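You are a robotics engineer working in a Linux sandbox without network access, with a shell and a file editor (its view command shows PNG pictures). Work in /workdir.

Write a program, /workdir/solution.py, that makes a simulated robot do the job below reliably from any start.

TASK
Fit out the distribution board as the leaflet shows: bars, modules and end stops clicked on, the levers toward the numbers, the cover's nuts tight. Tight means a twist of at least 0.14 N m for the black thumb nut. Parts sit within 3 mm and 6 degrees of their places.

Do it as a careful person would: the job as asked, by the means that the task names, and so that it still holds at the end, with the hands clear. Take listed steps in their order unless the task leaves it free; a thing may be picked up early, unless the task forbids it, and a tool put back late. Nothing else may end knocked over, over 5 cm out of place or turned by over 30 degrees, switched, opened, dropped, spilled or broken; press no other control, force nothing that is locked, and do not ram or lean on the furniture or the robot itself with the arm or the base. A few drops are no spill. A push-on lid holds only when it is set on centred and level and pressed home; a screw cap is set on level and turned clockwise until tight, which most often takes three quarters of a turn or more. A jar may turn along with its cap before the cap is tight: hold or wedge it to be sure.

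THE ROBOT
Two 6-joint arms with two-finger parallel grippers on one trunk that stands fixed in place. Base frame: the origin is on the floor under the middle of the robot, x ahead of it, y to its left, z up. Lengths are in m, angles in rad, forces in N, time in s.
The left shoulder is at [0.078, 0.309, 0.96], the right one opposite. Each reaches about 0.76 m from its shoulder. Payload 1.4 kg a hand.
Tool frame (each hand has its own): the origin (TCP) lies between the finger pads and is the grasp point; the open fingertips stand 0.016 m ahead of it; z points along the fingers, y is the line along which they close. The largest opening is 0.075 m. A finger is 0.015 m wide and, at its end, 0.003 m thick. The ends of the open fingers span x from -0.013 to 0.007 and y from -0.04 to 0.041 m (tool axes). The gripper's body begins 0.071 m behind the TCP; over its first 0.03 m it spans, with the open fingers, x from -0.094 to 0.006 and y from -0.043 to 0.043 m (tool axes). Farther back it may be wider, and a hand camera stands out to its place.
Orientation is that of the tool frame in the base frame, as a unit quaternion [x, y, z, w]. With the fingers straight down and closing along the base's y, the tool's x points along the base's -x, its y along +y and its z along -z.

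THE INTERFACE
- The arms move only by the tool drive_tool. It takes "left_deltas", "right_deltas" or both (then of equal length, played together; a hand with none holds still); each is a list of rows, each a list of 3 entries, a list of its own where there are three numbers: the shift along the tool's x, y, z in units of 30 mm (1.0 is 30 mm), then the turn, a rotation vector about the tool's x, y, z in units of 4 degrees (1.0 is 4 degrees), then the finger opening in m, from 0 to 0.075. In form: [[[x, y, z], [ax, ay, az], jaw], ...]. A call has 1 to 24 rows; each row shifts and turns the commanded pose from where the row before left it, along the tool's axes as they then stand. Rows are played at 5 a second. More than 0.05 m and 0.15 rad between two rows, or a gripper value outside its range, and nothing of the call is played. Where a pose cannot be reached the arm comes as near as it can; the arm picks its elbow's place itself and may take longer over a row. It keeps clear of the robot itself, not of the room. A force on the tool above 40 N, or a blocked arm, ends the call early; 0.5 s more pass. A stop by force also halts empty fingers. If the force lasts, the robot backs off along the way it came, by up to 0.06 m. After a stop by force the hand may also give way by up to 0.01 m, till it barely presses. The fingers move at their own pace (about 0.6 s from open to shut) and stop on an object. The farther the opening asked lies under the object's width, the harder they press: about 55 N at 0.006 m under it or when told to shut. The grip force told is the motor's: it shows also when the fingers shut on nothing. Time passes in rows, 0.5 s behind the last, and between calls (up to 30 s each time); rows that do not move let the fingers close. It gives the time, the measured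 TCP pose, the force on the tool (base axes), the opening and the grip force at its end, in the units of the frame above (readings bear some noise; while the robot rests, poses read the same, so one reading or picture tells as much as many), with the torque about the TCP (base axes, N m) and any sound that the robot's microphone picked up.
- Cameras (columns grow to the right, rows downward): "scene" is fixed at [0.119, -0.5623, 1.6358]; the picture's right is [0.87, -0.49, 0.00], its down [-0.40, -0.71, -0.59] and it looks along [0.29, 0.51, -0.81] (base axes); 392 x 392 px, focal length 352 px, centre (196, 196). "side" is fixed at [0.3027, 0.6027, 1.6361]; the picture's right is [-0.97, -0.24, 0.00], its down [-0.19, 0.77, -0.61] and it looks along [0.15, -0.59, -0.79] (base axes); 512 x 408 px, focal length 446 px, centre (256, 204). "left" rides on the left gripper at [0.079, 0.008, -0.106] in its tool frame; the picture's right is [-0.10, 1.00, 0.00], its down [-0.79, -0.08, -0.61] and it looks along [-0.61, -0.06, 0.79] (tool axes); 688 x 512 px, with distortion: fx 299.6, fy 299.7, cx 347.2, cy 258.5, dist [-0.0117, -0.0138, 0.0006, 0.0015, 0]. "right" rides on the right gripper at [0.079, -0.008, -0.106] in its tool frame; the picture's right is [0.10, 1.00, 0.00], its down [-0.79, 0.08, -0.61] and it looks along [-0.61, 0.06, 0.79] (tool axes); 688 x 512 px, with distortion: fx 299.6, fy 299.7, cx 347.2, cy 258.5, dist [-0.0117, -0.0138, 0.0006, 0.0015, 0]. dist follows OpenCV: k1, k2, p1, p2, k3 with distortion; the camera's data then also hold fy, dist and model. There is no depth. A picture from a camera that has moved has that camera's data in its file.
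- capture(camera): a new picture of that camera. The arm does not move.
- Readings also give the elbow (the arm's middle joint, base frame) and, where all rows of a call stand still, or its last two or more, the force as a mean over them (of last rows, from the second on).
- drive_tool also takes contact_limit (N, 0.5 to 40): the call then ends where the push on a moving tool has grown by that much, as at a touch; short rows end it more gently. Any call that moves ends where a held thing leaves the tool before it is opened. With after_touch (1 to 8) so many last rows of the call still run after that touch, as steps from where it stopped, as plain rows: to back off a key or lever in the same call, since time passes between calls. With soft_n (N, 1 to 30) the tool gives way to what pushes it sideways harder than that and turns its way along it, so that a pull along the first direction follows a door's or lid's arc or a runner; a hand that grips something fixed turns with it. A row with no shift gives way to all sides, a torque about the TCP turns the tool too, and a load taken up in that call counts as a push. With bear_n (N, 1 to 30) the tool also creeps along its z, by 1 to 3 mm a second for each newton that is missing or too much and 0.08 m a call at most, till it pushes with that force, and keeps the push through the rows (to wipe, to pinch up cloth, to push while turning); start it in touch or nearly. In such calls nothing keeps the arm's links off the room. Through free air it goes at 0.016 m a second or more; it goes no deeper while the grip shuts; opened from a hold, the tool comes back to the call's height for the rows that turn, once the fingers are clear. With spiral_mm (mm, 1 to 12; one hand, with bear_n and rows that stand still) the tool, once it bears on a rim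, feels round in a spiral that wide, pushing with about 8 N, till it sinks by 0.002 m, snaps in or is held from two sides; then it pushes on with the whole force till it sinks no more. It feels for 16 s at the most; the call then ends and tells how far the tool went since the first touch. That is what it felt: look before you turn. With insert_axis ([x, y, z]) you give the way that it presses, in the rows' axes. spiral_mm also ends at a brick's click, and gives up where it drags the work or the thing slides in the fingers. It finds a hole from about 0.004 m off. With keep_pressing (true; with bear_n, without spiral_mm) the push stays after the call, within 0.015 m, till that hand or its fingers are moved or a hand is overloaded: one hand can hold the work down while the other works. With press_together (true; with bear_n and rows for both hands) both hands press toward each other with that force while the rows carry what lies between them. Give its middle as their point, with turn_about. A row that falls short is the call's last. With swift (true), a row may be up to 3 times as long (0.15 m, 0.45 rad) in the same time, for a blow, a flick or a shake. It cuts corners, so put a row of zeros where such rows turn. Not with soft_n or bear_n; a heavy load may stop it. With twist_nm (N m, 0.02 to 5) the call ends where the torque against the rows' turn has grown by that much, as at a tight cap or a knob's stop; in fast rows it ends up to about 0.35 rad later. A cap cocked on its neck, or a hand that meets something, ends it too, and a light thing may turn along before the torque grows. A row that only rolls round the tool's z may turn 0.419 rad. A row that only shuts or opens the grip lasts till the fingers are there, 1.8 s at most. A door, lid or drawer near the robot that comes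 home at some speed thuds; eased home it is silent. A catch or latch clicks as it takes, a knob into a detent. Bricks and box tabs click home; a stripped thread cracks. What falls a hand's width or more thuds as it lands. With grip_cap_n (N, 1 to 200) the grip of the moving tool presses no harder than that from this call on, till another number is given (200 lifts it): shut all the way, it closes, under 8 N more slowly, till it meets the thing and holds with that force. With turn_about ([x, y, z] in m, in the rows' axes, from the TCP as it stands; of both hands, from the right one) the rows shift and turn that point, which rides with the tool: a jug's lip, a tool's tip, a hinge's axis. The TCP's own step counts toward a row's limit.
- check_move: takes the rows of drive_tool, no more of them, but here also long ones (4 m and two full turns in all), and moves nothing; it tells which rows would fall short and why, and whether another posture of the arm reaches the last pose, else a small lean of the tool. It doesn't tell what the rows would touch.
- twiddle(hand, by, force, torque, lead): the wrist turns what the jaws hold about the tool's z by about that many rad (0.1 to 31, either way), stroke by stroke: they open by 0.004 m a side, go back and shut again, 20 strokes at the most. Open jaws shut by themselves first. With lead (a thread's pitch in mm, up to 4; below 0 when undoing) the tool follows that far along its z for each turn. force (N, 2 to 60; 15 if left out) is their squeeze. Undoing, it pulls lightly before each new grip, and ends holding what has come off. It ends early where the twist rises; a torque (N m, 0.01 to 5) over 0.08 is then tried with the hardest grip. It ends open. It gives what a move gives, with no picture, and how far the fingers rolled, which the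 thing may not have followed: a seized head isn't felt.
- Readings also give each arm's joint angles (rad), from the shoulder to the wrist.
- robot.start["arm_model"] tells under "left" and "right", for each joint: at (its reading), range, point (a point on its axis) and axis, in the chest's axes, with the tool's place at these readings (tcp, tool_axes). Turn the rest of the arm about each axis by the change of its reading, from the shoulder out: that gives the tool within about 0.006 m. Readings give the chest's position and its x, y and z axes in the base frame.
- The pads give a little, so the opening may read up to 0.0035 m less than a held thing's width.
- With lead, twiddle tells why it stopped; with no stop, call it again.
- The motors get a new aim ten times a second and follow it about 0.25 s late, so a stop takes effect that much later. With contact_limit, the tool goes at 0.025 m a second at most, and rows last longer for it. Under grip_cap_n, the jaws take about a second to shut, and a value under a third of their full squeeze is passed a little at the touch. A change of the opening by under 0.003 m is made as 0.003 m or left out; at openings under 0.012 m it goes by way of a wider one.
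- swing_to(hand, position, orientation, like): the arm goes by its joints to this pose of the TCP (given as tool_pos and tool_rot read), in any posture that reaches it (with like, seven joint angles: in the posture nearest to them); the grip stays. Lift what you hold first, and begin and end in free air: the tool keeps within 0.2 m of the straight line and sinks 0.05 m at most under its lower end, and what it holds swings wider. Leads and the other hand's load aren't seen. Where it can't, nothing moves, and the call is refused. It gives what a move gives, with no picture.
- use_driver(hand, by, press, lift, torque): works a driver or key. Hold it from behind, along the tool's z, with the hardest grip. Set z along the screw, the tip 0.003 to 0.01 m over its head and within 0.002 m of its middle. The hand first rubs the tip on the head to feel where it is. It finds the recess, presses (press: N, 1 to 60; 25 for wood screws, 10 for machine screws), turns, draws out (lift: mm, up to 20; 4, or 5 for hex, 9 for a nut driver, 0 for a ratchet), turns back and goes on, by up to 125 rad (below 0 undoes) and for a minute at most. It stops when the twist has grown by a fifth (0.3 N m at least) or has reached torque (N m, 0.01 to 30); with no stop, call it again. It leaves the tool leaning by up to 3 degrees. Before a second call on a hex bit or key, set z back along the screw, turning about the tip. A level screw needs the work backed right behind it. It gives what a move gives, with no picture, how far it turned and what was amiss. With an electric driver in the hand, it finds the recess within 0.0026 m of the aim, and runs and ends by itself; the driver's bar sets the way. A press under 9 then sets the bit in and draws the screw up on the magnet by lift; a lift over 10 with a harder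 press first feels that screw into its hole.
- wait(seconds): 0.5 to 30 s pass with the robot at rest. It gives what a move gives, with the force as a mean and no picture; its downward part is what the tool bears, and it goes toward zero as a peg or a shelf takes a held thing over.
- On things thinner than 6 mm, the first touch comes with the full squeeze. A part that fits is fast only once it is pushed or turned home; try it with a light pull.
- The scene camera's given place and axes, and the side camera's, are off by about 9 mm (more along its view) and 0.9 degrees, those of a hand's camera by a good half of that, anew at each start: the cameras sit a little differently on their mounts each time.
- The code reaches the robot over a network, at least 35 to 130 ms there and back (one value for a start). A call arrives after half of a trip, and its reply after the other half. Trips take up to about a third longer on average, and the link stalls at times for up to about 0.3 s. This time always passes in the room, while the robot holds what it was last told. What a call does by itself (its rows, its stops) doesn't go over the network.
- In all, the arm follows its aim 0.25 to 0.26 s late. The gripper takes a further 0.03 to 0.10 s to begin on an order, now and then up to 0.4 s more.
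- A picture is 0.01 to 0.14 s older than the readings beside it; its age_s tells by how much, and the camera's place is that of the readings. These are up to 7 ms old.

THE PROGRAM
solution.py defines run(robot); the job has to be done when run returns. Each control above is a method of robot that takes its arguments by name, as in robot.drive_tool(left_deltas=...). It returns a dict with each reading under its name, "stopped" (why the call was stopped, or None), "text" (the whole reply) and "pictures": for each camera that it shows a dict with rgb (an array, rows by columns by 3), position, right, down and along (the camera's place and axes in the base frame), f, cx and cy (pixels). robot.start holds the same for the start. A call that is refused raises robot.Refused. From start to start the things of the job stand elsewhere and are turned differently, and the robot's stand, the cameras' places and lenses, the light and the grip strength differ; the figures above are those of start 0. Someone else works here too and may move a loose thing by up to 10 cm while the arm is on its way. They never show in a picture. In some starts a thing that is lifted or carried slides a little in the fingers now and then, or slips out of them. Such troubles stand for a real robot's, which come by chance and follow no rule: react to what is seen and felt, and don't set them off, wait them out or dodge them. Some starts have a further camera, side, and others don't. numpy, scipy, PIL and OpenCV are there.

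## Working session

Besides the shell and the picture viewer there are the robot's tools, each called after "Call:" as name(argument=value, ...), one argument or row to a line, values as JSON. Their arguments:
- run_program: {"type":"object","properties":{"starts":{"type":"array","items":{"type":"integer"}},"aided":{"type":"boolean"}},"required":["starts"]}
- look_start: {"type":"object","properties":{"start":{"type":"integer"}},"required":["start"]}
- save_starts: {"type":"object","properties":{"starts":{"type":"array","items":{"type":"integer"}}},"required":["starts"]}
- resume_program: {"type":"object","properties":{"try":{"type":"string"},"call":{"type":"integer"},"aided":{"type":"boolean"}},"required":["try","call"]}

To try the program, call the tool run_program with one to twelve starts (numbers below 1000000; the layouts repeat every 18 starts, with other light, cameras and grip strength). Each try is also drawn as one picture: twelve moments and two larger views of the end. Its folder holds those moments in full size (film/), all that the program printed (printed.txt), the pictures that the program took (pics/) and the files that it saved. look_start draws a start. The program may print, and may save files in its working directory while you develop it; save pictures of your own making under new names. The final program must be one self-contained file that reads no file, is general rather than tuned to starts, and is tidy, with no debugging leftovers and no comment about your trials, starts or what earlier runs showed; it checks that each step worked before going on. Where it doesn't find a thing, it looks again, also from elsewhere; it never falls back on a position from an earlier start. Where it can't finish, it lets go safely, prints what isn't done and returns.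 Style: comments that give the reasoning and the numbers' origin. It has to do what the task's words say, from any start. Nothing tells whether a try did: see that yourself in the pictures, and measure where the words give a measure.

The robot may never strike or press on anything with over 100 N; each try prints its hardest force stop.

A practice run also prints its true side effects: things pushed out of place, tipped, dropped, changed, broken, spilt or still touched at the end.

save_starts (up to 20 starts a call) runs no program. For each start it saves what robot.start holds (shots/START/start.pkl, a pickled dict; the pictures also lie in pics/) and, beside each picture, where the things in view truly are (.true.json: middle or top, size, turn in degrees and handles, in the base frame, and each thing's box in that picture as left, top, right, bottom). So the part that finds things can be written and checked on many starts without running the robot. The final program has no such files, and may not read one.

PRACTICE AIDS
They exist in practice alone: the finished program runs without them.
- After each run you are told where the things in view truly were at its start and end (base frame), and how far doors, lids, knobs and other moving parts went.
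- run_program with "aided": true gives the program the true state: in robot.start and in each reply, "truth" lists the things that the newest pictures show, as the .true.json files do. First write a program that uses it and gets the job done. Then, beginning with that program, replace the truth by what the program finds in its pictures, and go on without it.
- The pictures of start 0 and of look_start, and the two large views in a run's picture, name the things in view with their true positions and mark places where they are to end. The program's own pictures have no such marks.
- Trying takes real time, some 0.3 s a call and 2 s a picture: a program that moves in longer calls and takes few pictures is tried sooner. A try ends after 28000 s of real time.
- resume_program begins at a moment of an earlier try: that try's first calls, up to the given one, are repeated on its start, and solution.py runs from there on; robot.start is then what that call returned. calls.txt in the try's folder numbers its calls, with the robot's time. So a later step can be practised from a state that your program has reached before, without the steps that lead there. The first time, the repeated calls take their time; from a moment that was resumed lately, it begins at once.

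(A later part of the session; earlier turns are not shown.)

```bash
cd /workdir && cat src/n_actions.py
```

```text
# ---------------------------------------------------------------------------
# Taking, moving and setting down
# ---------------------------------------------------------------------------
HOME = np.array([-0.5, 0.1, 1.68, 1.35, 1.58, -0.3])  # beside the table, out of the other arm's way
SQUEEZE = 10 * MM  # the jaws are told so much under a thing's width; from 6 mm on that gives the full grip


def look(scene, arm):
    """A new picture, which corrects the arm's calibration and tells how its load sits."""
    view = scene.view(arm)
    found = scene.anchor(view)
    if DEBUG: print('   anchor %.2f/%d' % (found.score, found.count), found.twist[:3] / MM, found.twist[3:] / DEG)
    if arm.held:
        scene.locate_held(view)
    if DEBUG: debug_picture(scene, view)
    return view


def obstacles_for(scene, arm):
    return scene.others(arm.held) + arm.other.bodies()


def travel(scene, arm, T):
    if arm.adrift:
        arm.regain_track()
    arm.follow(route(arm, T, obstacles_for(scene, arm)))


def hover(scene, arm, T):
    """Go to where the hand is just clear above the pose T, and look."""
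    go_home(scene, arm.other)
    travel(scene, arm, above(arm, T, obstacles_for(scene, arm)))
    return look(scene, arm)


def go_home(scene, arm):
    if norm(arm.q - HOME) > 0.15:
        travel(scene, arm, scene.calibration.tool(arm.side, HOME))


def rise(scene, arm):
    """Go straight up until hand and load are clear."""
    arm.follow(arm.line(above(arm, arm.tool(), obstacles_for(scene, arm)), 8 * MM))


def descend(arm, T, careful=False):
    """Come straight down to a pose, after moving over it."""
    over = raised(arm, T, max(0.0, apply(arm.tool(), PAD)[2] - apply(T, PAD)[2]))
    if careful:
        arm.settle(over, 0.8 * MM, tries=3)
    arm.follow(arm.line(over, 8 * MM) * (not careful) + arm.line(T, 8 * MM, over), free=False)


def differ(A, B, shift, turn):
    """Whether two poses are more than so many mm or degrees apart."""
    way = twist_between(A, B)
    return norm(way[:3]) > shift * MM or norm(way[3:]) > turn * DEG


def find_again(scene, view, thing, doubt=3.0):
    """Measure a thing from close by. Gives whether it is still near enough to where the plan had it."""
    before = thing.T
    if colour_match(view, thing, scene.others(thing))[1] < 0.2:  # it is hidden from here
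        return True
    if scene.locate(view, thing, doubt, 1.3 * doubt) < (0.9 if doubt > 2 else 0.45) and scene.locate(view, thing, 10, 15) < 1.25:
        scene.forget(thing)
        raise Trouble("the %s is not where it was" % thing.kind.name)
    return not differ(before, thing.T, 6, 7)


def grip(arm, thing, step):
    """Shut the jaws. Gives whether they hold something of the right width; the pads give by up to 3.5 mm."""
    arm.set_jaw(max(0.0, step.width - SQUEEZE))
    if DEBUG: print('   closed %.1f on %.1f' % (arm.width / MM, step.width / MM), 'miss', (inv(thing.T @ step.grasp @ leaning(step.lean)) @ arm.tool())[:3, 3] / MM)
    if not -4 * MM < arm.width - step.width < 3 * MM:
        arm.set_jaw(step.width + step.room)
        return False
    # The flat jaws have turned the thing square to them and pushed it to their middle.
    held = inv(arm.tool()) @ thing.T
    across, pads = held[:3, :3] @ step.grasp[:3, 1], apply(held @ step.grasp, PAD)
    turn = unit(cross(across, Y)) * math.acos(min(1.0, across[1]))
    arm.held, arm.grip = thing, twisted(held, np.concatenate([-pads[1] * Y, turn]), pads)
    arm.first_grip, arm.grip_doubt = arm.grip, 2.5 if step.lean else 0.8 if thing.flat else 1.5
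    arm.holding, arm.closed, thing.flat = step.width, arm.width, False
    return True


def let_go(arm, room):
    arm.held = None
    arm.set_jaw(arm.holding + room)


def pick(scene, thing, step, *_):
    arm, grasp = step.arm, step.grasp @ leaning(step.lean)
    arm.jaw = min(step.width + step.room, WIDE_OPEN)
    if not find_again(scene, hover(scene, arm, thing.T @ grasp), thing):
        return
    descend(arm, thing.T @ grasp, step.room < AMPLE_ROOM or step.lean or not thing.flat)
    if not find_again(scene, look(scene, arm), thing, 1.5):
        rise(scene, arm)
        return
    T = thing.T @ grasp
    arm.settle(T, 1.2 * MM, tries=5, height=0.7)
    miss = apply(arm.tool(), PAD) - apply(T, PAD)
    if miss[2] > 4.5 * MM or norm(miss) > 7 * MM:
        raise Trouble("the fingers do not get round the %s" % thing.kind.name)
    # For a flat thing the fingertips are let rest on the table, so that they get all of its height.
    if height_of(hand_at(arm.side, T, arm.jaw)) < 2.5 * MM:
        arm.follow([arm.motors(shifted(T, -1.5 * MM * Z))], free=False)
    if not grip(arm, thing, step):
        raise Trouble("the jaws have missed the %s" % thing.kind.name)
    rise(scene, arm)
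    look(scene, arm)


def set_down(scene, thing, step, *_):
    arm = step.arm
    hover(scene, arm, step.T @ inv(arm.grip))
    T = step.T @ inv(arm.grip)
    descend(arm, shifted(T, (lacking_height(hand_at(arm.side, T, arm.width)) - 2.5 * MM) * Z))
    if thing.middle()[2] - apply(step.T, thing.shape.middle)[2] > MOST_DROP + 6 * MM:
        raise Trouble("the %s does not get down to the table" % thing.kind.name)
    let_go(arm, step.room)
    thing.T, thing.flat = step.T, True
    rise(scene, arm)
    find_again(scene, look(scene, arm), thing)


def lay_down(scene, thing, step):
    """Lower a thing to the table however it hangs in the hand, and leave it to be looked for anew."""
    arm, T = step.arm, step.T @ step.grasp
    hover(scene, arm, T)
    descend(arm, shifted(T, -3 * MM * Z))
    let_go(arm, step.room)
    scene.forget(thing)
    rise(scene, arm)


def hand_over(scene, thing, offer, take, *_):
    giver, taker = offer.arm, take.arm
    go_home(scene, taker)
    travel(scene, giver, offer.T @ offer.grasp)
    look(scene, giver)
    if differ(inv(offer.grasp), giver.grip, 4, 6):
        return
    taker.jaw = min(take.width + take.room, WIDE_OPEN)
    travel(scene, taker, thing.T @ take.grasp @ pose(-0.04 * Z))
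    # The two arms' calibrations may disagree by some millimetres, so the taker goes by its own pictures.
    for back, doubt in ((0.018, 4.0), (0.0, 1.5)):
        view = look(scene, taker)
        if scene.locate(view, thing, doubt, 0.6 * doubt) < 1.0 and back:
            scene.locate_offered(view)
            if differ(inv(offer.grasp), giver.grip, 6, 6):
                return
        T = thing.T @ take.grasp
        start = T @ pose(apply(inv(T), taker.tool()[:3, 3])[2] * Z)
        taker.follow(taker.line(start, 8 * MM) + taker.line(T @ pose(-back * Z), 8 * MM, start))
    taker.settle(T, 1.2 * MM, tries=3, height=1.0)
    taken = grip(taker, thing, take)
    leaver = giver if taken else taker
    if taken:
        let_go(giver, offer.room)
    leaver.follow(leaver.line(leaver.tool() @ pose(-0.04 * Z), 10 * MM))
    go_home(scene, leaver)
    if not taken:
        raise Trouble("the %s hand has missed the %s" % (taker.name, thing.kind.name))
    look(scene, taker)


def drag(scene, thing, step, *_):
    """Draw a thing along with a fingertip pressed on it: rubber holds better on the thing than that does on wood."""
    arm, shift = step.arm, step.T[:3, 3] - thing.T[:3, 3]
    arm.jaw = 0.0
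    if not find_again(scene, hover(scene, arm, thing.T @ step.grasp), thing):
        return
    T = thing.T @ step.grasp
    descend(arm, T, True)
    force = 6 * (0.4 * unit(shift) - Z)
    path = arm.line(shifted(T, 1.1 * shift), 6 * MM, T)  # the thing lags by about a tenth
    commands = arm.lead([arm.q] * 2 + path + path[-1:] * 2)
    play({arm: [q + share * arm.push(q, force, FINGERTIP) for q, share in zip(commands, [0.5] + [1] * (len(path) + 1) + [0.5, 0])]})
    thing.T = step.T
    rise(scene, arm)
    view = look(scene, arm)
    scene.locate(view, thing, 10, 15)
    find_again(scene, view, thing)


# ---------------------------------------------------------------------------
# Fitting
# ---------------------------------------------------------------------------
# How far over its seat a part first meets its counterpart and how far down it is led before it is pressed (mm), how
# hard it is pressed (N), and whether it clicks. The rail's clips take at about 14 N, those of the bars at about 21 N.
Fitting = namedtuple("Fitting", "depth lowest force clicks")
ASIDE = 4 * MM  # so far from its neighbour a part comes down, to be led against that only just over the rail
LEAN = 3.5  # N, against that neighbour


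def fitting_of(thing):
    others = {ENTRY: Fitting(22, -2, 8, False), BUSBAR: Fitting(7.4, -2, 12, False), COVER: Fitting(14, -2, 8, False),
              NUT: Fitting(4, 1.5, 5, False)}
    return Fitting(5.5, -2, 24, True) if is_bar(thing) else others.get(thing.shape, Fitting(5, -2, 22, True))


def free_side(scene, seat):
    """The direction along the rail from the part next to a seat to that seat; zero if it has no neighbour."""
    ways = [seat[:3, 3] - other.T[:3, 3] for other in scene.things if other.fitted]
    return next((unit(way) for way in ways if abs(way[2]) < 1 * MM and norm(way) < 0.04), np.zeros(3))


def press(arm, force, point, lean=np.zeros(3)):
    """Push down with a point of the tool and ease off again. A lean to the side comes first, while there is little friction."""
    shares = [(0.05, 1), (0.1, 1)] * bool(lean.any()) + [(0.2, 1), (0.4, 1), (0.6, 1), (0.8, 1)] + [(1, 1)] * 3 + [(0.6, 0.6), (0.3, 0.3), (0.1, 0)]
    more = np.array([arm.push(arm.q, -force * Z, point), arm.push(arm.q, lean, point)])
    arm.lag.fade(len(shares), 0)
    try:
        play({arm: [arm.q + share @ more for share in shares]})
    except Trouble:  # the joints' friction adds to the force reading and may set off the robot's stop
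        if arm.has_lost():
            raise


def grip_anew(arm, shift):
    """Let a part that is down on the rail stand up by itself, and take it again with the hand shifted."""
    thing = arm.held
    let_go(arm, TIGHT_ROOM)
    arm.settle(shifted(arm.tool(), shift), 1 * MM, tries=3)
    arm.set_jaw(max(0.0, arm.holding - SQUEEZE))
    arm.held, arm.grip, arm.grip_doubt = thing, inv(arm.tool()) @ thing.T, 2.5
    arm.first_grip, arm.closed = arm.grip, max(arm.width, arm.holding - 4 * MM)


def press_home(scene, arm, thing):
    """Press on the top of a part that lies in its seat with the shut fingertips, until it clicks."""
    arm.set_jaw(0.0)
    T = shifted(arm.tool(), apply(thing.T, thing.shape.high[2] * Z) - apply(arm.tool(), FINGERTIP))
    descend(arm, shifted(T, 5 * MM * Z), True)
    arm.settle(shifted(T, 5 * MM * Z), 1 * MM, FINGERTIP, 4)
    arm.follow(arm.line(shifted(T, -2 * MM * Z), 4 * MM), free=False)
    for force in (24, 28):
        if not arm.clicked:
            press(arm, force, FINGERTIP)
    rise(scene, arm)


class Search:
    """Where the way in may truly lie, as chances on a grid round the seat (mm). The camera tells distances worst, so
    the doubt is longest along its view. Each try that fails rules out its surroundings."""

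    CELL, CATCH = 0.25, 1.2  # the parts find their way from so far off

    def __init__(self, ray):
        self.places = np.moveaxis(np.mgrid[-24:25, -24:25], 0, -1) * self.CELL
        level = unit(ray[:2])
        along, across = self.places @ level, self.places @ (level[1], -level[0])
        self.chance = np.exp(-0.5 * ((along / (0.8 + 1.2 * norm(unit(ray)[:2]))) ** 2 + across ** 2))
        self.heights, self.felt = along * ray[2] / max(norm(ray[:2]), 0.5 * abs(ray[2])), []

    def aim(self):
        chance = self.chance
        if self.felt:  # a part that meets the rim early is farther from the camera than it seemed
            chance = chance * np.exp(-0.5 * ((self.heights - np.median(self.felt)) / 1.2) ** 2)
        best = cv2.GaussianBlur(chance, (0, 0), 0.8 / self.CELL).argmax()
        return np.append(self.places.reshape(-1, 2)[best], 0) * MM

    def tried(self, place, early):
        self.chance *= 1 - 0.8 * np.exp(-(np.linalg.norm(self.places - place, axis=2) / self.CATCH) ** 4)
        self.felt += [early] if -1.5 < early < 4 else []


def fit_in(scene, thing, step, *_):
    arm, seat, how, free = step.arm, step.T, fitting_of(thing), free_side(scene, step.T)

    def tool_at(offset, height):
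        return shifted(seat, offset + height * MM * Z) @ inv(arm.grip)

    def miss():
        return (thing.T[:3, 3] - seat[:3, 3]) / MM

    # What has clicked on cannot be taken off again, so this is the time to make sure of its colour and its way round.
    if scene.reconsider([hover(scene, arm, tool_at(ASIDE * free, 0))], thing, 0.15):
        arm.grip = arm.first_grip = inv(arm.tool()) @ thing.T
        return
    if differ(inv(step.grasp), arm.grip, 2.5, 4):
        return
    descend(arm, tool_at(ASIDE * free, how.depth + 5), True)
    search, down, arm.clicked = Search(thing.middle() - (arm.tool() @ arm.mount)[:3, 3]), 2.0, False
    drift, silent = np.zeros(3), 0
    for attempt in range(12):
        if attempt % (2 if how.clicks else 3) == 0:
            look(scene, arm)
            if differ(inv(step.grasp), arm.grip, 4, 8):
                rise(scene, arm)
                return
        aim, foot = search.aim(), arm.grip[:3, 3]
        over = tool_at(aim - drift + 0.25 * ASIDE * free, how.depth + 3)
        if arm.settle(over, (0.9 if how.clicks else 0.6) * MM, foot, 4) > 5 * MM:
            raise Trouble("something is in the way of the %s" % thing.kind.name)
        if DEBUG: print('   hover', where(arm, seat))
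        # A part on the rail is led against its neighbour and leant on that while it is pressed: that is its place.
        arm.follow(arm.line(tool_at(aim - drift - 0.6 * ASIDE * free, how.lowest), 4 * MM, over), free=False)
        if DEBUG: print('   lowered', where(arm, seat), 'aim', (seat[:3, :3].T @ aim / MM)[:2].round(1))
        search.tried(miss()[:2], miss()[2] - how.depth)
        # Sticking joints bend the way down much the same each time, so the next try allows for that.
        off = (np.diag((1, 1, 0)) - np.outer(free, free)) @ (miss() * MM - aim)
        drift = np.clip(drift + 0.55 * off, -4 * MM, 4 * MM)
        if miss()[2] < (7 if not how.clicks else down if norm(off) > 2.8 * MM else np.inf):
            press(arm, how.force, foot, -LEAN * free)
            if DEBUG: print('   pressed', where(arm, seat), arm.clicked)
            if how.clicks and not is_bar(thing) and not arm.clicked and miss()[2] < down:
                silent += 1
                if silent % 3 == 0:  # it may sit askew in the hand, or the fingertips may touch its neighbour before it does
                    grip_anew(arm, 2 * MM * free)
                press(arm, how.force + 6, arm.grip[:3, 3], -LEAN * free)
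                if DEBUG: print('   * pressed harder', silent, where(arm, seat), arm.clicked)
            if arm.clicked or (is_bar(thing) or not how.clicks) and miss()[2] < down and norm(miss()[:2]) < 4:
                break
            down = np.clip(miss()[2] - how.depth + 2, down, 4)  # the rim tells how far off the heights are
        arm.follow(arm.line(over, 6 * MM))
    else:
        raise Trouble("the %s does not go in" % thing.kind.name)
    if thing.shape is NUT:
        catch_thread(arm, thing)
    let_go(arm, TIGHT_ROOM)
    thing.T = seat = pose(seat[:3, 3], rz(heading(seat)))
    rise(scene, arm)
    score = scene.locate(look(scene, arm), thing, 2, 2)
    if DEBUG: print('   rests', (inv(seat) @ thing.T)[:3, 3] / MM, rotvec((inv(seat) @ thing.T)[:3, :3]) / DEG, '%.2f' % score)
    seen = score > 0.9 and not differ(seat, thing.T, 3, 180 if thing.shape is NUT else 6)
    if is_bar(thing) and seen and not arm.clicked:  # it may be down on its pegs and still click only once it is let go
        press_home(scene, arm, Body(thing.shape, seat))
        if DEBUG: print('   * pressed home', arm.clicked)
    # A click says that a part is home. The others have to be seen there.
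    if arm.clicked if how.clicks else seen:
        thing.T, thing.fitted = seat, True


ACTIONS = {"pick": pick, "set down": set_down, "lay down": lay_down, "offer": hand_over, "drag": drag, "fit": fit_in}


# ---------------------------------------------------------------------------
# Tightening the nuts. An upright hand hardly reaches the studs, so the hand
# may be tilted and then circles the nut.
# ---------------------------------------------------------------------------
NUT_WIDTH, NUT_ROOM = 22 * MM, 10 * MM
TURN_STEP = 7.2 * DEG
NUT_GRIP = 55  # N; the pads then slip round the nut at about 0.5 N m, which spares the thread
TIGHT = 0.22  # N m; a margin on the 0.14 asked for


def catch_thread(arm, nut):
    """Turn a nut a little before it is let go, so that the fingers cannot lift it off again."""
    tools = [twisted(arm.tool(), np.concatenate([np.zeros(3), -k * TURN_STEP * Z]), nut.middle()) for k in range(1, 4)]
    with contextlib.suppress(Trouble):
        arm.follow([arm.motors(T) for T in tools], free=False)


def best_stroke(scene, nut, doubt):
    """An arm and its poses, in the nut's frame, for a long clockwise stroke with the hand as upright as it can be."""
    angles, options, obstacles = -np.arange(round(2 * math.pi / TURN_STEP)) * TURN_STEP, [], scene.others(nut)
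    for tilt in np.arange(-50, 51, 10) * DEG:
        # A corner of a tilted fingertip comes lower, so such a hand grips higher.
        grasps = poses((10 + 2 * abs(tilt)) * MM * Z, turns(2, angles) @ ry(tilt) @ DOWN) @ pose(MM * X - PAD)
        tools = shifted(nut.T, (seat_of(scene, (0, 0, POST_TOP + 3))[2, 3] - nut.T[2, 3]) * Z) @ grasps
        for arm in scene.arms:
            room = arm.calibration.rough_motors(arm.side, tools)[1]
            good = [free > 0.15 and clearance(hand_at(arm.side, T, NUT_WIDTH + NUT_ROOM), obstacles, 2 * MM) > 1.5 * MM
                    for T, free in zip(tools, room)]
            for first, count in itertools.product(range(len(angles)), range(5, 24, 2)):
                part = np.arange(first, first + count + 1) % len(angles)
                if all(good[k] for k in part):
                    cost = 13 / count + abs(tilt) + 6 * max(0, 0.45 - room[part].min()) ** 2 + doubt * np.random.random()
                    options.append((cost, arm, grasps[part]))
    if not options:
        raise Trouble("no hand can turn the nut")
    return min(options, key=lambda entry: entry[0])[1:]


def turn_once(arm, nut, stroke):
    """Grip the nut, turn it and let go. Gives whether it resisted, and how far it was turned."""
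    path = [arm.motors(nut.T @ grasp) for grasp in stroke]
    if arm.settle(nut.T @ stroke[0], 1.5 * MM, tries=4, height=0.7) > 4 * MM:
        raise Trouble("the fingers do not get round the nut")
    try:
        arm.set_jaw(NUT_WIDTH - SQUEEZE, grip_cap_n=NUT_GRIP)
        if abs(arm.width - NUT_WIDTH) > 4 * MM:
            raise Trouble("the jaws have missed the nut")
        stopped = arm.follow(path[1:], free=False, twist_nm=TIGHT)["stopped"]
        reached = np.linalg.norm(path - arm.q, axis=1).argmin()
        if DEBUG: print('   * twist %.2f' % (arm.torque + cross(arm.tool()[:3, 3] - nut.middle(), arm.force))[2], reached, 'z %.2f' % ((nut.T[2, 3] - TABLE_Z) / MM - 70), 'hand', apply(inv(nut.T) @ arm.tool(), PAD) / MM, arm.force, 'w %.1f' % (arm.width / MM), truth_of(arm, nut, 'nut'))
    finally:
        arm.set_jaw(NUT_WIDTH + NUT_ROOM, grip_cap_n=200)
    if arm.adrift:
        arm.regain_track()
    arm.follow(path[:max(reached, 1)][::-1])
    return "torque" in (stopped or ""), reached * TURN_STEP


def tighten(scene, nut, doubt):
    """Turn a nut down stroke by stroke until it stands firm."""
    arm, stroke = best_stroke(scene, nut, doubt)
    if DEBUG: print('PLAN stroke', arm.name, (len(stroke) - 1) * 7.2, 'tilt %.0f' % (math.acos(-stroke[0][2, 2]) / DEG))
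    down = seat_of(scene, (0, 0, POST_TOP + 3))[2, 3]
    arm.jaw = NUT_WIDTH + NUT_ROOM
    hover(scene, arm, nut.T @ stroke[0])
    descend(arm, nut.T @ stroke[0], True)
    firm, strokes_left = 0, 2 * math.pi * (THREAD / PITCH + 3) / (TURN_STEP * (len(stroke) - 1))
    # Friction in the joints can pass for resistance once, so it has to be felt again, and more often while the count
    # of turns says that the nut is not yet down.
    while firm < (2 if nut.T[2, 3] < down + 0.3 * MM else 4):
        if strokes_left < 0:
            raise Trouble("the nut does not get tight")
        resisted, angle = turn_once(arm, nut, stroke)
        firm, strokes_left = (firm + 1) * resisted, strokes_left - 1
        nut.T = shifted(nut.T, -min(angle / (2 * math.pi) * PITCH * MM, nut.T[2, 3] - down) * Z)
    rise(scene, arm)
    seen = Thing(nut.kind, shifted(nut.T, (down - nut.T[2, 3]) * Z))
    found = fit(look(scene, arm), [seen], scene.others(nut), TABLE, seen.middle(), spread((0.7, 0.7, 3), 0.5))
    if DEBUG: print('   * nut ends', found.twist[:3] / MM, '%.2f' % found.score)
    if found.twist[2] > 3 * MM:  # one picture tells its height to about 1.5 mm
        nut.T = shifted(seen.T, found.twist[2] * Z)
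        raise Trouble("the nut is not down on the cover")
    nut.T = seen.T
```

```bash
cd /workdir && cat src/i_scene.py src/h_things.py
```

```text
# ---------------------------------------------------------------------------
# What is known of the scene, and how pictures improve it
# ---------------------------------------------------------------------------
def calibrate_camera(arm, shots):
    """Where the camera truly sits on the hand, from the outlines of the fingers at some openings."""
    along, pivot = arm.mount[:3, 2], arm.mount[:3, 3]
    doubt = spread(4.5, 0.4)
    doubt[:3, :3] += np.outer(along, along) * (6 * MM) ** 2
    backdrop, T = pose((0, 0, 0.6), DOWN), arm.mount
    for _ in range(2):
        T, covariance, scores = pose(T[:3, 3], arm.mount[:3, :3]), doubt, []
        for picture, jaw in shots:
            found = fit(View(picture, T), fingers_at(FINGERS, np.eye(4), jaw), [Body(PALMS[arm.side], np.eye(4))],
                        backdrop, pivot, covariance + spread(0.1, 0.01))
            T, covariance = inv(found.move) @ T, found.covariance
            scores.append(found.score)
    if np.median(scores) < 0.5:
        raise Trouble("the %s camera does not show its fingers clearly" % arm.name)
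    arm.mount = T


def pose_doubt(thing, shift, turn):
    """The covariance of a loose thing's pose, from so many mm and degrees in the ways in which it is free."""
    return spread((shift, shift, 0.01), (0.01, 0.01, turn)) if thing.flat else spread(shift, 1.5 * turn)


def merit(thing, edges, colours):
    """How well a thing suits a picture, 2 at the most. Off the bare table white suits anywhere, so there the colours
    count only as far as the edges bear them out."""
    return edges + (colours if thing.flat else min(colours, edges + 0.2))


def swivelled(grip, degrees):
    """A grip in which the thing has turned about the pads."""
    return twisted(grip, np.concatenate([np.zeros(3), degrees * DEG * Y]), PAD)


class Scene:
    def __init__(self, robot):
        self.calibration = Calibration()
        left, right = self.arms = [Arm(robot, name, self.calibration) for name in ("left", "right")]
        left.other, right.other = right, left
        self.base = Thing(BASE_KIND, self.calibration.board())
        self.fixtures = []  # the busbar's stand, the leaflet and the robot's own platform
        self.table_low, self.table_high = np.array([-0.3, -0.6]), np.array([0.38, 0.6])  # in the board's frame
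        self.things = []
        self.surveyed = False  # nothing has gone missing since the last look over the table
        self.letdowns = []  # the arm and the tool's pose of each step that has failed

    def view(self, arm, picture=None):
        """A new picture of a hand's camera."""
        view = View(picture or arm.picture(), None)
        view.arm, view.q, view.jaw = arm, arm.q, arm.width
        view.other_q, view.other_jaw = arm.other.q, arm.other.width
        self.place_camera(view)
        return view

    def place_camera(self, view):
        arm = view.arm
        tool, other = self.calibration.tool(arm.side, view.q), self.calibration.tool(-arm.side, view.other_q)
        view.T = tool @ arm.mount
        arm.carry()
        view.hand = (fingers_at(FINGER_MASKS, tool, view.jaw) + fingers_at(FINGER_MASKS, other, view.other_jaw)
                     + [Body(PALMS[arm.side], tool), Body(PALMS[-arm.side], other)])

    def board_parts(self):
        return [self.base] + [thing for thing in self.things if thing.fitted]

    def anchor(self, view):
        """Learn the arm's errors from the base and the parts fitted to it."""
        calibration, pivot = self.calibration, self.base.T[:3, 3]
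        calibration.move_to(view.arm.side, view.q)
        self.place_camera(view)
        H = -calibration.sensitivity(view.arm.side, view.q, pivot)
        prior = H @ calibration.P @ H.T + spread(0.1, 0.02)
        found = fit(view, self.board_parts(), [t for t in self.things if not t.fitted], TABLE, pivot, prior, True)
        if found.score > 0.45 and found.count > 60:
            calibration.learn(H, prior, found.twist, found.covariance)
            self.place_camera(view)
        return found

    def sight_base(self, view, guesses, doubt):
        """The best fit of the base from some guesses of its pose, as a sighting for the calibration; or None."""
        fits = [(fit(view, [Body(BASE, T)], [], TABLE, T[:3, 3], spread(20, 5), True, search=doubt), T) for T in guesses]
        fits = [(found.score, found, T) for found, T in fits if found.count > 120 and found.score > 0.52]
        if fits:
            _, found, T = max(fits, key=lambda entry: entry[0])
            return view.arm.side, view.q, view.arm.mount @ inv(view.T) @ found.move @ T, found.covariance
        return None

    def calibrate(self, views):
        """Find the base in the survey's views, and from that the errors of both arms."""
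        sightings = {}
        for view in views:
            self.place_camera(view)
            if any(seen.arm is view.arm for seen in sightings):
                # The slots in the rail repeat every 18 mm, so a fit can catch one slot off.
                guesses = [self.base.T @ pose((0, dy * MM, 0)) for dy in (0, 18, -18)]
            else:
                table = TableMap([view], TABLE, (0.3, -0.45), (0.75, 0.45))
                guesses = [T for _, T in table.candidates(BASE_KIND, BASE_KIND.rests[0], 4, angles=np.arange(-24, 25, 3) * DEG)]
            sighting = self.sight_base(view, guesses, spread((8, 8, 10), 1.5))
            if sighting:
                sightings[view] = sighting
                self.calibration.refit(sightings.values())
                self.base.T = self.calibration.board()
        if len({view.arm for view in sightings}) < 2:
            raise Trouble("the base is not seen by both hands")
        for view in views:
            self.place_camera(view)
        again = [self.sight_base(view, [self.base.T], spread(3, 0.5)) for view in views]
        self.calibration.refit([sighting for sighting in again if sighting])
        self.base.T = self.calibration.board()
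        self.calibration.fix_board()

    def others(self, thing):
        return [other for other in [self.base] + self.fixtures + self.things if other is not thing]

    def best_views(self, views, thing, count):
        """The views that show a thing largest and least hidden."""
        others, ranked = self.others(thing), []
        points = apply(thing.T, thing.shape.points[::max(1, len(thing.shape.points) // 25)])
        for view in views:
            rays = points - view.T[:3, 3]
            reach = np.linalg.norm(rays, axis=1)
            rays /= reach[:, None]
            shown = view.inside(view.project(points), 6) & (rays @ view.T[:3, 2] > 0.4)
            if shown.mean() > 0.5:
                shown &= cast(others + view.hand, view.T[:3, 3], rays, TABLE)[0] > reach - 3 * MM
                ranked.append((shown.mean() ** 2 / reach.mean(), view))
        return [view for worth, view in sorted(ranked, key=lambda entry: -entry[0])[:count] if worth > 0.4]

    def try_pose(self, views, kind, T, flat=True):
        """Refine a guess in the best views. Gives the thing and its merit."""
        thing = Thing(kind, T)
        thing.flat = flat
        views, others = self.best_views(views, thing, 3), self.others(None)
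        doubt, scores = pose_doubt(thing, 4, min(8.0, 0.35 / kind.shape.radius)), [(0.0, 1e-3)]
        for view in views + views[:1] * (not flat):
            pivot = thing.middle()
            prior = doubt + spread(1.2, 0.3)
            found = fit(view, [thing], others, TABLE, pivot, prior)
            colours, shown = colour_match(view, Body(kind.shape, found.move @ thing.T), others)
            scores.append((merit(thing, found.score, colours), shown + 0.05))
            if found.score > 0.4:
                gain = doubt @ np.linalg.inv(prior)
                thing.T = twisted(thing.T, gain @ found.twist, pivot)
                doubt = doubt - gain @ (prior - found.covariance) @ gain.T + pose_doubt(thing, 0.5, 0.5)
        scores, weights = np.transpose(scores)
        return thing, float(scores @ weights / weights.sum())

    def try_propped(self, views, thing):
        """A thing that lies on another is higher than on the table, and may lean: try some ways. It would not stay
        on anything much higher than the base's wall."""
        long_axis = thing.T[:3, np.argmax(thing.shape.high - thing.shape.low)]
        tried = [(thing, 0.0)]
        for lean in (0, 25, -25):
            body = Body(thing.shape, twisted(thing.T, np.concatenate([3 * MM * Z, long_axis * lean * DEG]), thing.middle()))
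            while clearance([body], self.others(None)) < -2 * MM:
                body.T = shifted(body.T, 2 * MM * Z)
            if height_of([body]) < (WALL_TOP + 6) * MM:
                found, score = self.try_pose(views, thing.kind, body.T, False)
                # In the white base, the edges of a white module can always be laid on some that are there.
                tried.append((found, score - 0.25 * is_module(thing.shape)))
        return max((entry for entry in tried if height_of(entry[:1]) > -4 * MM), key=lambda entry: entry[1])

    def forget(self, thing):
        self.things.remove(thing)
        self.surveyed = False

    def missing(self, kind):
        return kind.count - sum(thing.kind is kind for thing in self.things)

    def search(self, views, kinds, tumbled, rests=slice(None), in_base=False, enough=1.2):
        """Add the missing things of some kinds. Kinds that look alike compete for each place."""
        if not any(self.missing(kind) for kind in kinds):
            return
        taken, tried = self.things + self.fixtures[1:] + [self.base] * (not in_base), []
        table = TableMap(views, self.base.T, self.table_low, self.table_high, taken)
        for kind in kinds:
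            for k, rest in enumerate(kind.rests + kind.tumbles if tumbled else kind.rests[rests]) if self.missing(kind) else ():
                guesses = table.candidates(kind, rest, self.missing(kind) + 2, taken)
                for T in (T for score, T in guesses if score > 0.55 * guesses[0][0]):
                    thing, score = self.try_pose(views, kind, T)
                    if in_base and clearance([thing], self.others(None)) < -1 * MM:
                        thing, score = self.try_propped(views, thing)
                    tried.append((thing, score - 0.05 * (k >= len(kind.rests))))
        for thing, score in sorted(tried, key=lambda entry: -entry[1]):
            if score > enough and self.missing(thing.kind) and all(overlap(thing, other) < 0.3 for other in self.things):
                self.things.append(thing)
                thing.score = score
                self.reconsider(self.best_views(views, thing, 6), thing, 0.03)

    def agreement(self, views, body, others):
        """How well edges and colours agree with a body that is already in place, 2 at the most."""
        scores = [fit(view, [body], others, TABLE, body.middle(), spread(1.0, 0.5)).score + colour_match(view, body, others)[0]
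                  for view in views]
        return sum(scores) / max(len(scores), 1)

    def reconsider(self, views, thing, margin):
        """Change a thing for a look-alike that suits the views better by a margin. Gives whether it changed."""
        others = self.others(thing)
        best, change = self.agreement(views, thing, others) + margin, None
        if DEBUG and len(views) == 1 and look_alikes(thing): print('   * alike %s %.2f' % (thing.kind.name, best - margin), *['%s %.2f' % (kind.name[:3], self.agreement(views, Body(kind.shape, T), others)) for kind, T in look_alikes(thing)])
        for kind, T in look_alikes(thing):
            if kind is thing.kind or self.missing(kind) or any(t.kind is kind and not t.fitted for t in self.things):
                score = self.agreement(views, Body(kind.shape, T), others)
                if score > best:
                    best, change = score, (kind, T)
        if change:
            if DEBUG: print('   reconsidered', thing.kind.name, change[0].name, best)
            kind, thing.T = change
            if kind is not thing.kind and not self.missing(kind):
                twin = next(t for t in self.things if t.kind is kind and not t.fitted)
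                twin.kind, twin.shape = thing.kind, thing.shape
            thing.kind, thing.shape = kind, kind.shape
        return bool(change)

    def find_fixtures(self, views):
        """The table's edges, the leaflet behind the board, and the stand in front of it."""
        table = TableMap(views, self.base.T, self.table_low, self.table_high)
        wood = table.layer(0, WOOD) > 210
        xs, ys = table.places[:, 0, 0], table.places[0, :, 1]
        rows, columns = xs[wood.mean(1) > 0.2], ys[wood.mean(0) > 0.15]
        self.table_low, self.table_high = np.array([rows[0], columns[0]]), np.array([rows[-1], columns[-1]])
        # The leaflet is 0.4 m wide and leans back by 20 degrees from a line 0.3 m behind the board's middle.
        bare = np.convolve(wood[(xs > 0.31) & (xs < 0.34)].mean(0), np.ones(int(0.4 / table.CELL)), "same")
        y = ys[np.where(np.abs(ys) < 0.1, bare, np.inf).argmin()] / MM
        leaflet = Shape([Solid([(x, y + dy, z) for x, z in ((297, 0), (405, 310), (480, 0)) for dy in (-220, 220)], "unknown")], 8)
        stand = Body(REST, self.base.T @ pose((-0.135, 0, 0)))
        for view in self.best_views(views, stand, 2):
            found = fit(view, [stand], [self.base], TABLE, stand.middle(), spread((3, 3, 0.3), (0.1, 0.1, 2)))
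            if found.score > 0.4:
                stand.T = found.move @ stand.T
        self.fixtures = [stand, Body(leaflet, self.base.T), Body(PLATFORM, np.eye(4))]

    def find_things(self, views, tumbled):
        """Make sure of the loose things that are known, and look for the others. `tumbled`: they may have fallen."""
        for thing in [thing for thing in self.things if not thing.fitted]:
            self.things.remove(thing)
            again, score = self.try_pose(views, thing.kind, thing.T, thing.flat)
            if score > 1.3:
                self.things.append(again)
                again.score = score
        breakers = [KINDS[band + " breaker"] for band in ("yellow", "blue", "red", "green")]
        self.search(views, [KINDS["cover"]], tumbled)
        self.search(views, breakers, False, slice(1))
        self.search(views, [KINDS["busbar"]], tumbled, in_base=True, enough=1.0)
        for names, more in ((("blue bar", "green bar"), []), (("main switch", "leakage breaker", "blank module"), breakers),
                            (("end stop", "cable entry", "thumb nut"), [])):
            self.search(views, [KINDS[name] for name in names] + more * tumbled, tumbled)
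        self.search(views, list(KINDS.values()), tumbled, in_base=tumbled, enough=1.0)

    def locate(self, view, thing, shift=3.0, turn=4.0):
        """Measure a loose thing anew; it may be so many mm and degrees from where it is believed. Gives its score."""
        calibration, pivot, others = self.calibration, thing.middle(), self.others(thing)
< truncated lines 259-270 >
...   locate', thing.kind.name, 'edges %.2f/%d colours %.2f shown %.2f' % (found.score, found.count, colours, shown), found.twist[:3] / MM, found.twist[3:] / DEG)
        return merit(thing, found.score, colours)

    def locate_offered(self, view):
        """Measure the thing in the other hand, which may have swivelled unseen by that hand's own camera."""
        giver, options = view.arm.other, []
        thing, others = giver.held, self.others(giver.held)
        for angle in range(-30, 31, 10):
            T = giver.tool() @ swivelled(giver.grip, angle)
            found = fit(view, [Body(thing.shape, T)], others, TABLE, apply(T, thing.shape.middle), spread(4, 4))
            options.append((found.score + colour_match(view, Body(thing.shape, found.move @ T), others)[0] - 0.003 * abs(angle), found.move @ T))
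        score, T = max(options, key=lambda entry: entry[0])
        if DEBUG: print('   * offered', *['%.2f' % entry[0] for entry in options])
        if score < 1.1:
            raise Trouble("the %s hand does not see the %s" % (view.arm.name, thing.kind.name))
        giver.grip = giver.first_grip = inv(giver.tool()) @ T
        giver.grip_doubt = 1.5
        giver.carry()

    def fit_held(self, view, grip, doubt):
        """The best grip within about `doubt` mm or degrees of a given one, and its score. The flat jaws leave a thing
        little freedom but to slide and swivel."""
        thing, tool = view.arm.held, view.T @ inv(view.arm.mount)
        body, axes = Body(thing.shape, tool @ grip), np.kron(np.eye(2), tool[:3, :3])
        pivot = body.middle()
        prior = axes @ spread((doubt, 0.4, doubt), np.array([0.4, 1.4, 0.4]) * doubt) @ axes.T
        found = fit(view, [body], self.others(thing), TABLE, pivot, moved_covariance(prior, apply(tool, PAD), pivot))
        # Only its apparent size tells its distance, and bevelled edges make that 0.3 mm unsure. So a change of
        # distance is believed as far as the thing is seen to have slid across the picture too.
        ray, twist = pivot - view.T[:3, 3], found.twist.copy()
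        along = (twist[:3] @ unit(ray)) * unit(ray)
        unsure, slid = 0.3 * MM * norm(ray) / thing.shape.radius, norm(twist[:3] - along) + 0.3 * MM
        twist[:3] -= along * unsure ** 2 / (unsure ** 2 + slid ** 2)
        return found.score, inv(tool) @ twisted(body.T, twist, pivot)

    def locate_held(self, view):
        """Measure how the thing sits in the hand. One picture leaves some of that open, so the grip as it was first
        known is kept in mind until another suits the picture clearly better: then the thing has slid."""
        arm = view.arm
        colours, shown = colour_match(view, arm.held, self.others(arm.held))
        shown /= max(colour_match(view, arm.held, [])[1], 1e-3)
        if shown < 0.55:
            return
        score, grip = self.fit_held(view, arm.first_grip, arm.grip_doubt)
        tries = [self.fit_held(view, swivelled(arm.grip, angle), 5.0) for angle in ((0,) if score > 0.4 else (0, -20, 20))]
        # Seen end on, a swivelled thing looks much the same, so the larger the swivel, the more proof it needs.
        other_score, other = max(((found - 0.5 * norm(twist_between(arm.grip, T)[3:]), T) for found, T in tries), key=lambda entry: entry[0])
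        if DEBUG: print('   held', arm.held.kind.name, 'edges %.2f/0 colours %.2f shown %.2f' % (score, colours, shown), grip_change(arm.first_grip, grip), 'wide %.2f' % other_score, grip_change(arm.first_grip, other))
        if other_score > max(score + 0.1, 0.42) and shown > 0.93:  # the edge of what hides it would pass for its own
            if DEBUG: print('   * slid', grip_change(arm.first_grip, other), '%.2f %.2f' % (score, other_score))
            arm.grip = arm.first_grip = other
            arm.grip_doubt = 1.5
        elif score > 0.4:
            arm.grip = grip
        arm.carry()


# ---------------------------------------------------------------------------
# Kinds of things, and finding them on the table
# ---------------------------------------------------------------------------
HALF_TURN = pose(R=rz(math.pi))
UPRIGHT, ON_TOP = [np.eye(3)], [rx(math.pi)]
ON_FLANK, ON_FACE = [rx(90 * DEG), rx(-90 * DEG)], [ry(90 * DEG), ry(-90 * DEG)]
# A module that has fallen may also rest on the edges of its nose and of a shoulder, or on its lever.
ON_EDGES, ON_LEVER = [ry(129.8 * DEG), ry(-128.7 * DEG)], [ry(170.4 * DEG)]


class Kind:
    """A shape, how many there are, the ways in which it usually lies, those in which it may lie after a fall, and the
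    turns that leave it the same."""

    def __init__(self, name, count, shape, rests, tumbles=(), same=()):
        self.name, self.count, self.shape = name, count, shape
        self.same = [np.eye(4)] + list(same)
        self.rests, self.tumbles = [self.resting(R) for R in rests], [self.resting(R) for R in tumbles]

    def resting(self, R):
        """Its pose when it lies in this way on the plane z = 0, with its middle over the origin."""
        middle = R @ self.shape.middle
        return pose((-middle[0], -middle[1], -(self.shape.corners @ R[2]).min()), R)


BASE_KIND = Kind("base", 1, BASE, UPRIGHT)
KINDS = {kind.name: kind for kind in (
    [Kind("cover", 1, COVER, UPRIGHT, [], [HALF_TURN])]
    + [Kind(band + " breaker", BANDS[2:].count(band), make_module(18, band), UPRIGHT + ON_FLANK, ON_FACE + ON_EDGES + ON_LEVER)
       for band in ("yellow", "blue", "red", "green")]
    + [Kind(band + " bar", 1, make_bar(band), UPRIGHT + ON_FACE[:1], ON_TOP, [HALF_TURN]) for band in ("blue", "green")]
    + [Kind("main switch", 1, make_module(36, "red"), UPRIGHT + ON_FLANK, ON_FACE + ON_EDGES + ON_LEVER),
       Kind("leakage breaker", 1, make_module(36, "black"), UPRIGHT + ON_FLANK, ON_FACE + ON_EDGES + ON_LEVER),
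       Kind("blank module", 1, make_module(18, None), UPRIGHT + ON_FLANK[:1], ON_FACE[:1] + ON_EDGES[:1] + ON_TOP, [HALF_TURN]),
       Kind("busbar", 1, BUSBAR, UPRIGHT + ON_FACE[:1], [], [HALF_TURN]),
       Kind("end stop", 2, STOP, UPRIGHT + ON_FLANK[:1], ON_FACE[:1] + ON_TOP, [HALF_TURN]),
       Kind("cable entry", 2, ENTRY, UPRIGHT + ON_FACE[:1], ON_FLANK[:1], [HALF_TURN]),
       Kind("thumb nut", 2, NUT, UPRIGHT, ON_TOP)])}


class Thing(Body):
    def __init__(self, kind, T):
        super().__init__(kind.shape, T)
        self.kind = kind
        self.fitted = False
        self.flat = True  # it lies on the bare table, which tells its height and tilt


def is_bar(thing):
    return thing.kind.name.endswith(" bar")


def is_module(shape):
    return shape.high[2] > 0.065


def look_alikes(thing):
    """Other kinds and poses that would fill nearly the same outline."""
    shape = thing.shape
    if shape is BUSBAR:  # its pins repeat every 18 mm
        return [(thing.kind, thing.T @ pose((0, y * MM, 0))) for y in (-18, 18)]
    if shape.high[2] > 0.072:  # a module with a lever: the other way round, or with another colour
        return [(kind, thing.T @ turn) for kind in KINDS.values() for turn in (np.eye(4), HALF_TURN)
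                if np.allclose(kind.shape.high, shape.high) and (kind is not thing.kind or turn is HALF_TURN)]
    return []


def footprint(body):
    return cv2.convexHull(apply(body.T, body.shape.corners)[:, :2].astype(np.float32))[:, 0]


def overlap(a, b):
    """The share of the smaller footprint that lies in the other."""
    a, b = footprint(a) / MM, footprint(b) / MM
    return cv2.intersectConvexConvex(a, b)[0] / min(cv2.contourArea(a), cv2.contourArea(b))


class TableMap:
    """The colours that some views show at each place and height over the table, on a grid in the frame T.

    What the hands and the known bodies hide or explain is left out. Beside the table all counts as bare.
    """

    CELL, BORDER = 2 * MM, 30

    def __init__(self, views, T, low, high, known=()):
        self.views, self.T, self.low, self.layers = views, T, np.array(low) - self.BORDER * self.CELL, {}
        high = np.array(high) + self.BORDER * self.CELL
        self.places = np.moveaxis(np.mgrid[self.low[0]:high[0]:self.CELL, self.low[1]:high[1]:self.CELL], 0, -1)
        self.beside = np.pad(np.zeros(np.array(self.places.shape[:2]) - 2 * self.BORDER, bool), self.BORDER, constant_values=True)
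        self.free = [self.uncovered(view, known) for view in views]

    def uncovered(self, view, known):
        coarse = np.mgrid[2:view.size[1]:6, 2:view.size[0]:6][::-1]
        eye, rays = view.T[:3, 3], view.rays(coarse.reshape(2, -1).T)
        owner = cast(view.hand + list(known), eye, rays, shifted(TABLE, -9 * Z))[3]
        # The floor would pass for a dark thing, so beyond the table's edge only plain white counts.
        cell = (apply(inv(self.T), eye + rays * cast([], eye, rays, TABLE)[0][:, None])[:, :2] - self.low) / self.CELL
        on_table = ((cell > self.BORDER) & (cell < np.array(self.beside.shape) - self.BORDER)).all(1)
        free = (owner < 0) & (on_table | (colour_chances(view)[WHITE, coarse[1], coarse[0]].ravel() > 235))
        free = cv2.erode(free.reshape(coarse.shape[1:]).astype(np.uint8), np.ones((2, 2), np.uint8))
        return cv2.resize(free, tuple(view.size.tolist()), interpolation=cv2.INTER_NEAREST)

    def layer(self, level, family):
        """The mean chance (0 to 255) of a family at a height of so many cells. Wood counts if any view shows it."""
        if (level, family) not in self.layers:
            shape = self.places.shape[:2]
            # Every fourth cell is projected and the rest filled in between.
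            P = apply(self.T, np.insert(self.places[::4, ::4] + 1.5 * self.CELL, 2, level * self.CELL, axis=2))
            total, weights = np.zeros(shape, np.float32), np.full(shape, 1e-3, np.float32)
            for view, free in zip(self.views, self.free):
                ray = P - view.T[:3, 3]
                reach = np.linalg.norm(ray, axis=2)
                # Near and steep views are sharper and less often blocked.
                weight = (ray[..., 2] / reach) ** 2 * (0.3 / reach) * (ray @ view.T[:3, 2] > 0.5 * reach)
                fine = cv2.resize(np.dstack([view.project(P), weight]).astype(np.float32), None, fx=4, fy=4)[:shape[0], :shape[1]]
                uv = np.ascontiguousarray(fine[..., :2])
                weight = fine[..., 2] * cv2.remap(free, uv, None, cv2.INTER_NEAREST)
                seen = cv2.remap(colour_chances(view)[family], uv, None, cv2.INTER_LINEAR)
                total = np.maximum(total, seen * (weight > 0.05)) if family == WOOD else total + seen * weight
                weights += weight
            total = np.where(self.beside | (weights < 0.05), 200, total) if family == WOOD else total / weights
            self.layers[level, family] = total.astype(np.uint8)
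        return self.layers[level, family]

    def candidates(self, kind, rest, count, taken=(), angles=None):
        """The likeliest poses of a thing that lies in a given way: its top's colours, with wood all round."""
        body = Body(kind.shape, rest)
        corners = apply(rest, kind.shape.corners)
        half = corners.max(0)[:2]
        step = max(1.5 * MM, math.sqrt(4 * half[0] * half[1] / 400))
        xs, ys = (np.arange(-(h // step + 0.5), h // step + 1) * step for h in half + 5 * MM)
        xy = np.stack(np.meshgrid(xs, ys), -1).reshape(-1, 2)
        eye = 20 * Z
        rays = np.column_stack([xy, np.zeros(len(xy))]) - eye
        rays /= np.linalg.norm(rays, axis=1, keepdims=True)
        dist, paint, _, owner = cast([body], eye, rays, np.eye(4))
        level = np.round((eye[2] + dist * rays[:, 2]) / self.CELL).astype(int)
        family = FAMILY[paint]
        gap = kind.shape.depth(apply(inv(rest), np.column_stack([xy, np.full(len(xy), corners[:, 2].mean())])))
        use = np.where(owner == 0, True, gap > 2.5 * MM)
        xy, level, family = xy[use], level[use], family[use]
        # Few heights, and at most 40 samples of a family, keep the search quick.
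        for value in np.unique(level):
            if (level == value).sum() < 4:
                family[level == value] = -1
        rng = np.random.default_rng(0)
        groups = [rng.permutation(np.nonzero(family == f)[0]) for f in np.unique(family[family >= 0])]
        weights = np.array([len(group) ** 0.3 for group in groups])
        groups = [group[:40] for group in groups]

        # Only places near enough of its most telling colour, and outside the things found so far, are tried.
        # A patch of under 150 square mm may be lost in the blur.
        areas = {f: (family == f).sum() * (step / MM) ** 2 for f in set(family) - {WOOD, -1}}
        key = max(areas, key=lambda f: (f > BLACK and f != BRASS and areas[f] > 150, areas[f]))
        mine = np.nonzero(family == key)[0]
        near = int(np.linalg.norm(xy[mine], axis=1).min() / self.CELL) + 3
        likely = cv2.blur(self.layer(int(np.median(level[mine])), key), (3, 3)) > 60
        likely = cv2.dilate(likely.astype(np.uint8), np.ones((2 * near + 1,) * 2, np.uint8))
        likely[self.beside] = 0
        for thing in taken:
            outline = footprint(Body(thing.shape, inv(self.T) @ thing.T))
            cv2.fillConvexPoly(likely, ((outline - self.low) / self.CELL).astype(np.int32)[:, ::-1], 0)
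        stride = 1 if kind.shape.radius < 0.025 else 2 if kind.shape.radius < 0.1 else 3
        cells = np.argwhere(likely[::stride, ::stride]) * stride
        if angles is None:
            whole = 2 * math.pi / (len(kind.same) if abs(rest[2, 2]) > 0.9 else 1)
            angles = np.arange(0, whole, min(15 * DEG, 6 * MM / norm(half))) if kind.shape is not NUT else np.zeros(1)
        columns = likely.shape[1]
        flat, scores = cells @ (columns, 1), np.ones((len(angles), len(cells)), np.float32)
        for angle, score in zip(angles, scores):
            shifts = np.round(xy @ rz(angle)[:2, :2].T / self.CELL).astype(int) @ (columns, 1)
            # A product over the families: each of them has to be there.
            for group, weight in zip(groups, weights / weights.sum()):
                total = sum(self.layer(level[i], family[i]).take(flat + shifts[i], mode="clip").astype(np.uint16) for i in group)
                score *= (0.02 + total / (255 * len(group))) ** weight
        found = []
        for _ in range(count if len(cells) else 0):
            here = np.linalg.norm(cells - cells[scores.max(0).argmax()], axis=1) * self.CELL < max(0.02, half.min())
            local, best = scores[:, here], scores.max()
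            # A nearly square thing may suit a place at several angles.
            for _ in range(3):
                a, k = np.unravel_index(local.argmax(), local.shape)
                if local[a, k] > max(0.25, 0.88 * best):
                    found.append((local[a, k], self.T @ pose((*self.places[tuple(cells[here][k])], 0), rz(angles[a])) @ rest))
                local[np.cos(angles - angles[a]) > 0.6] = 0
            scores[:, here] = 0
        return found
```

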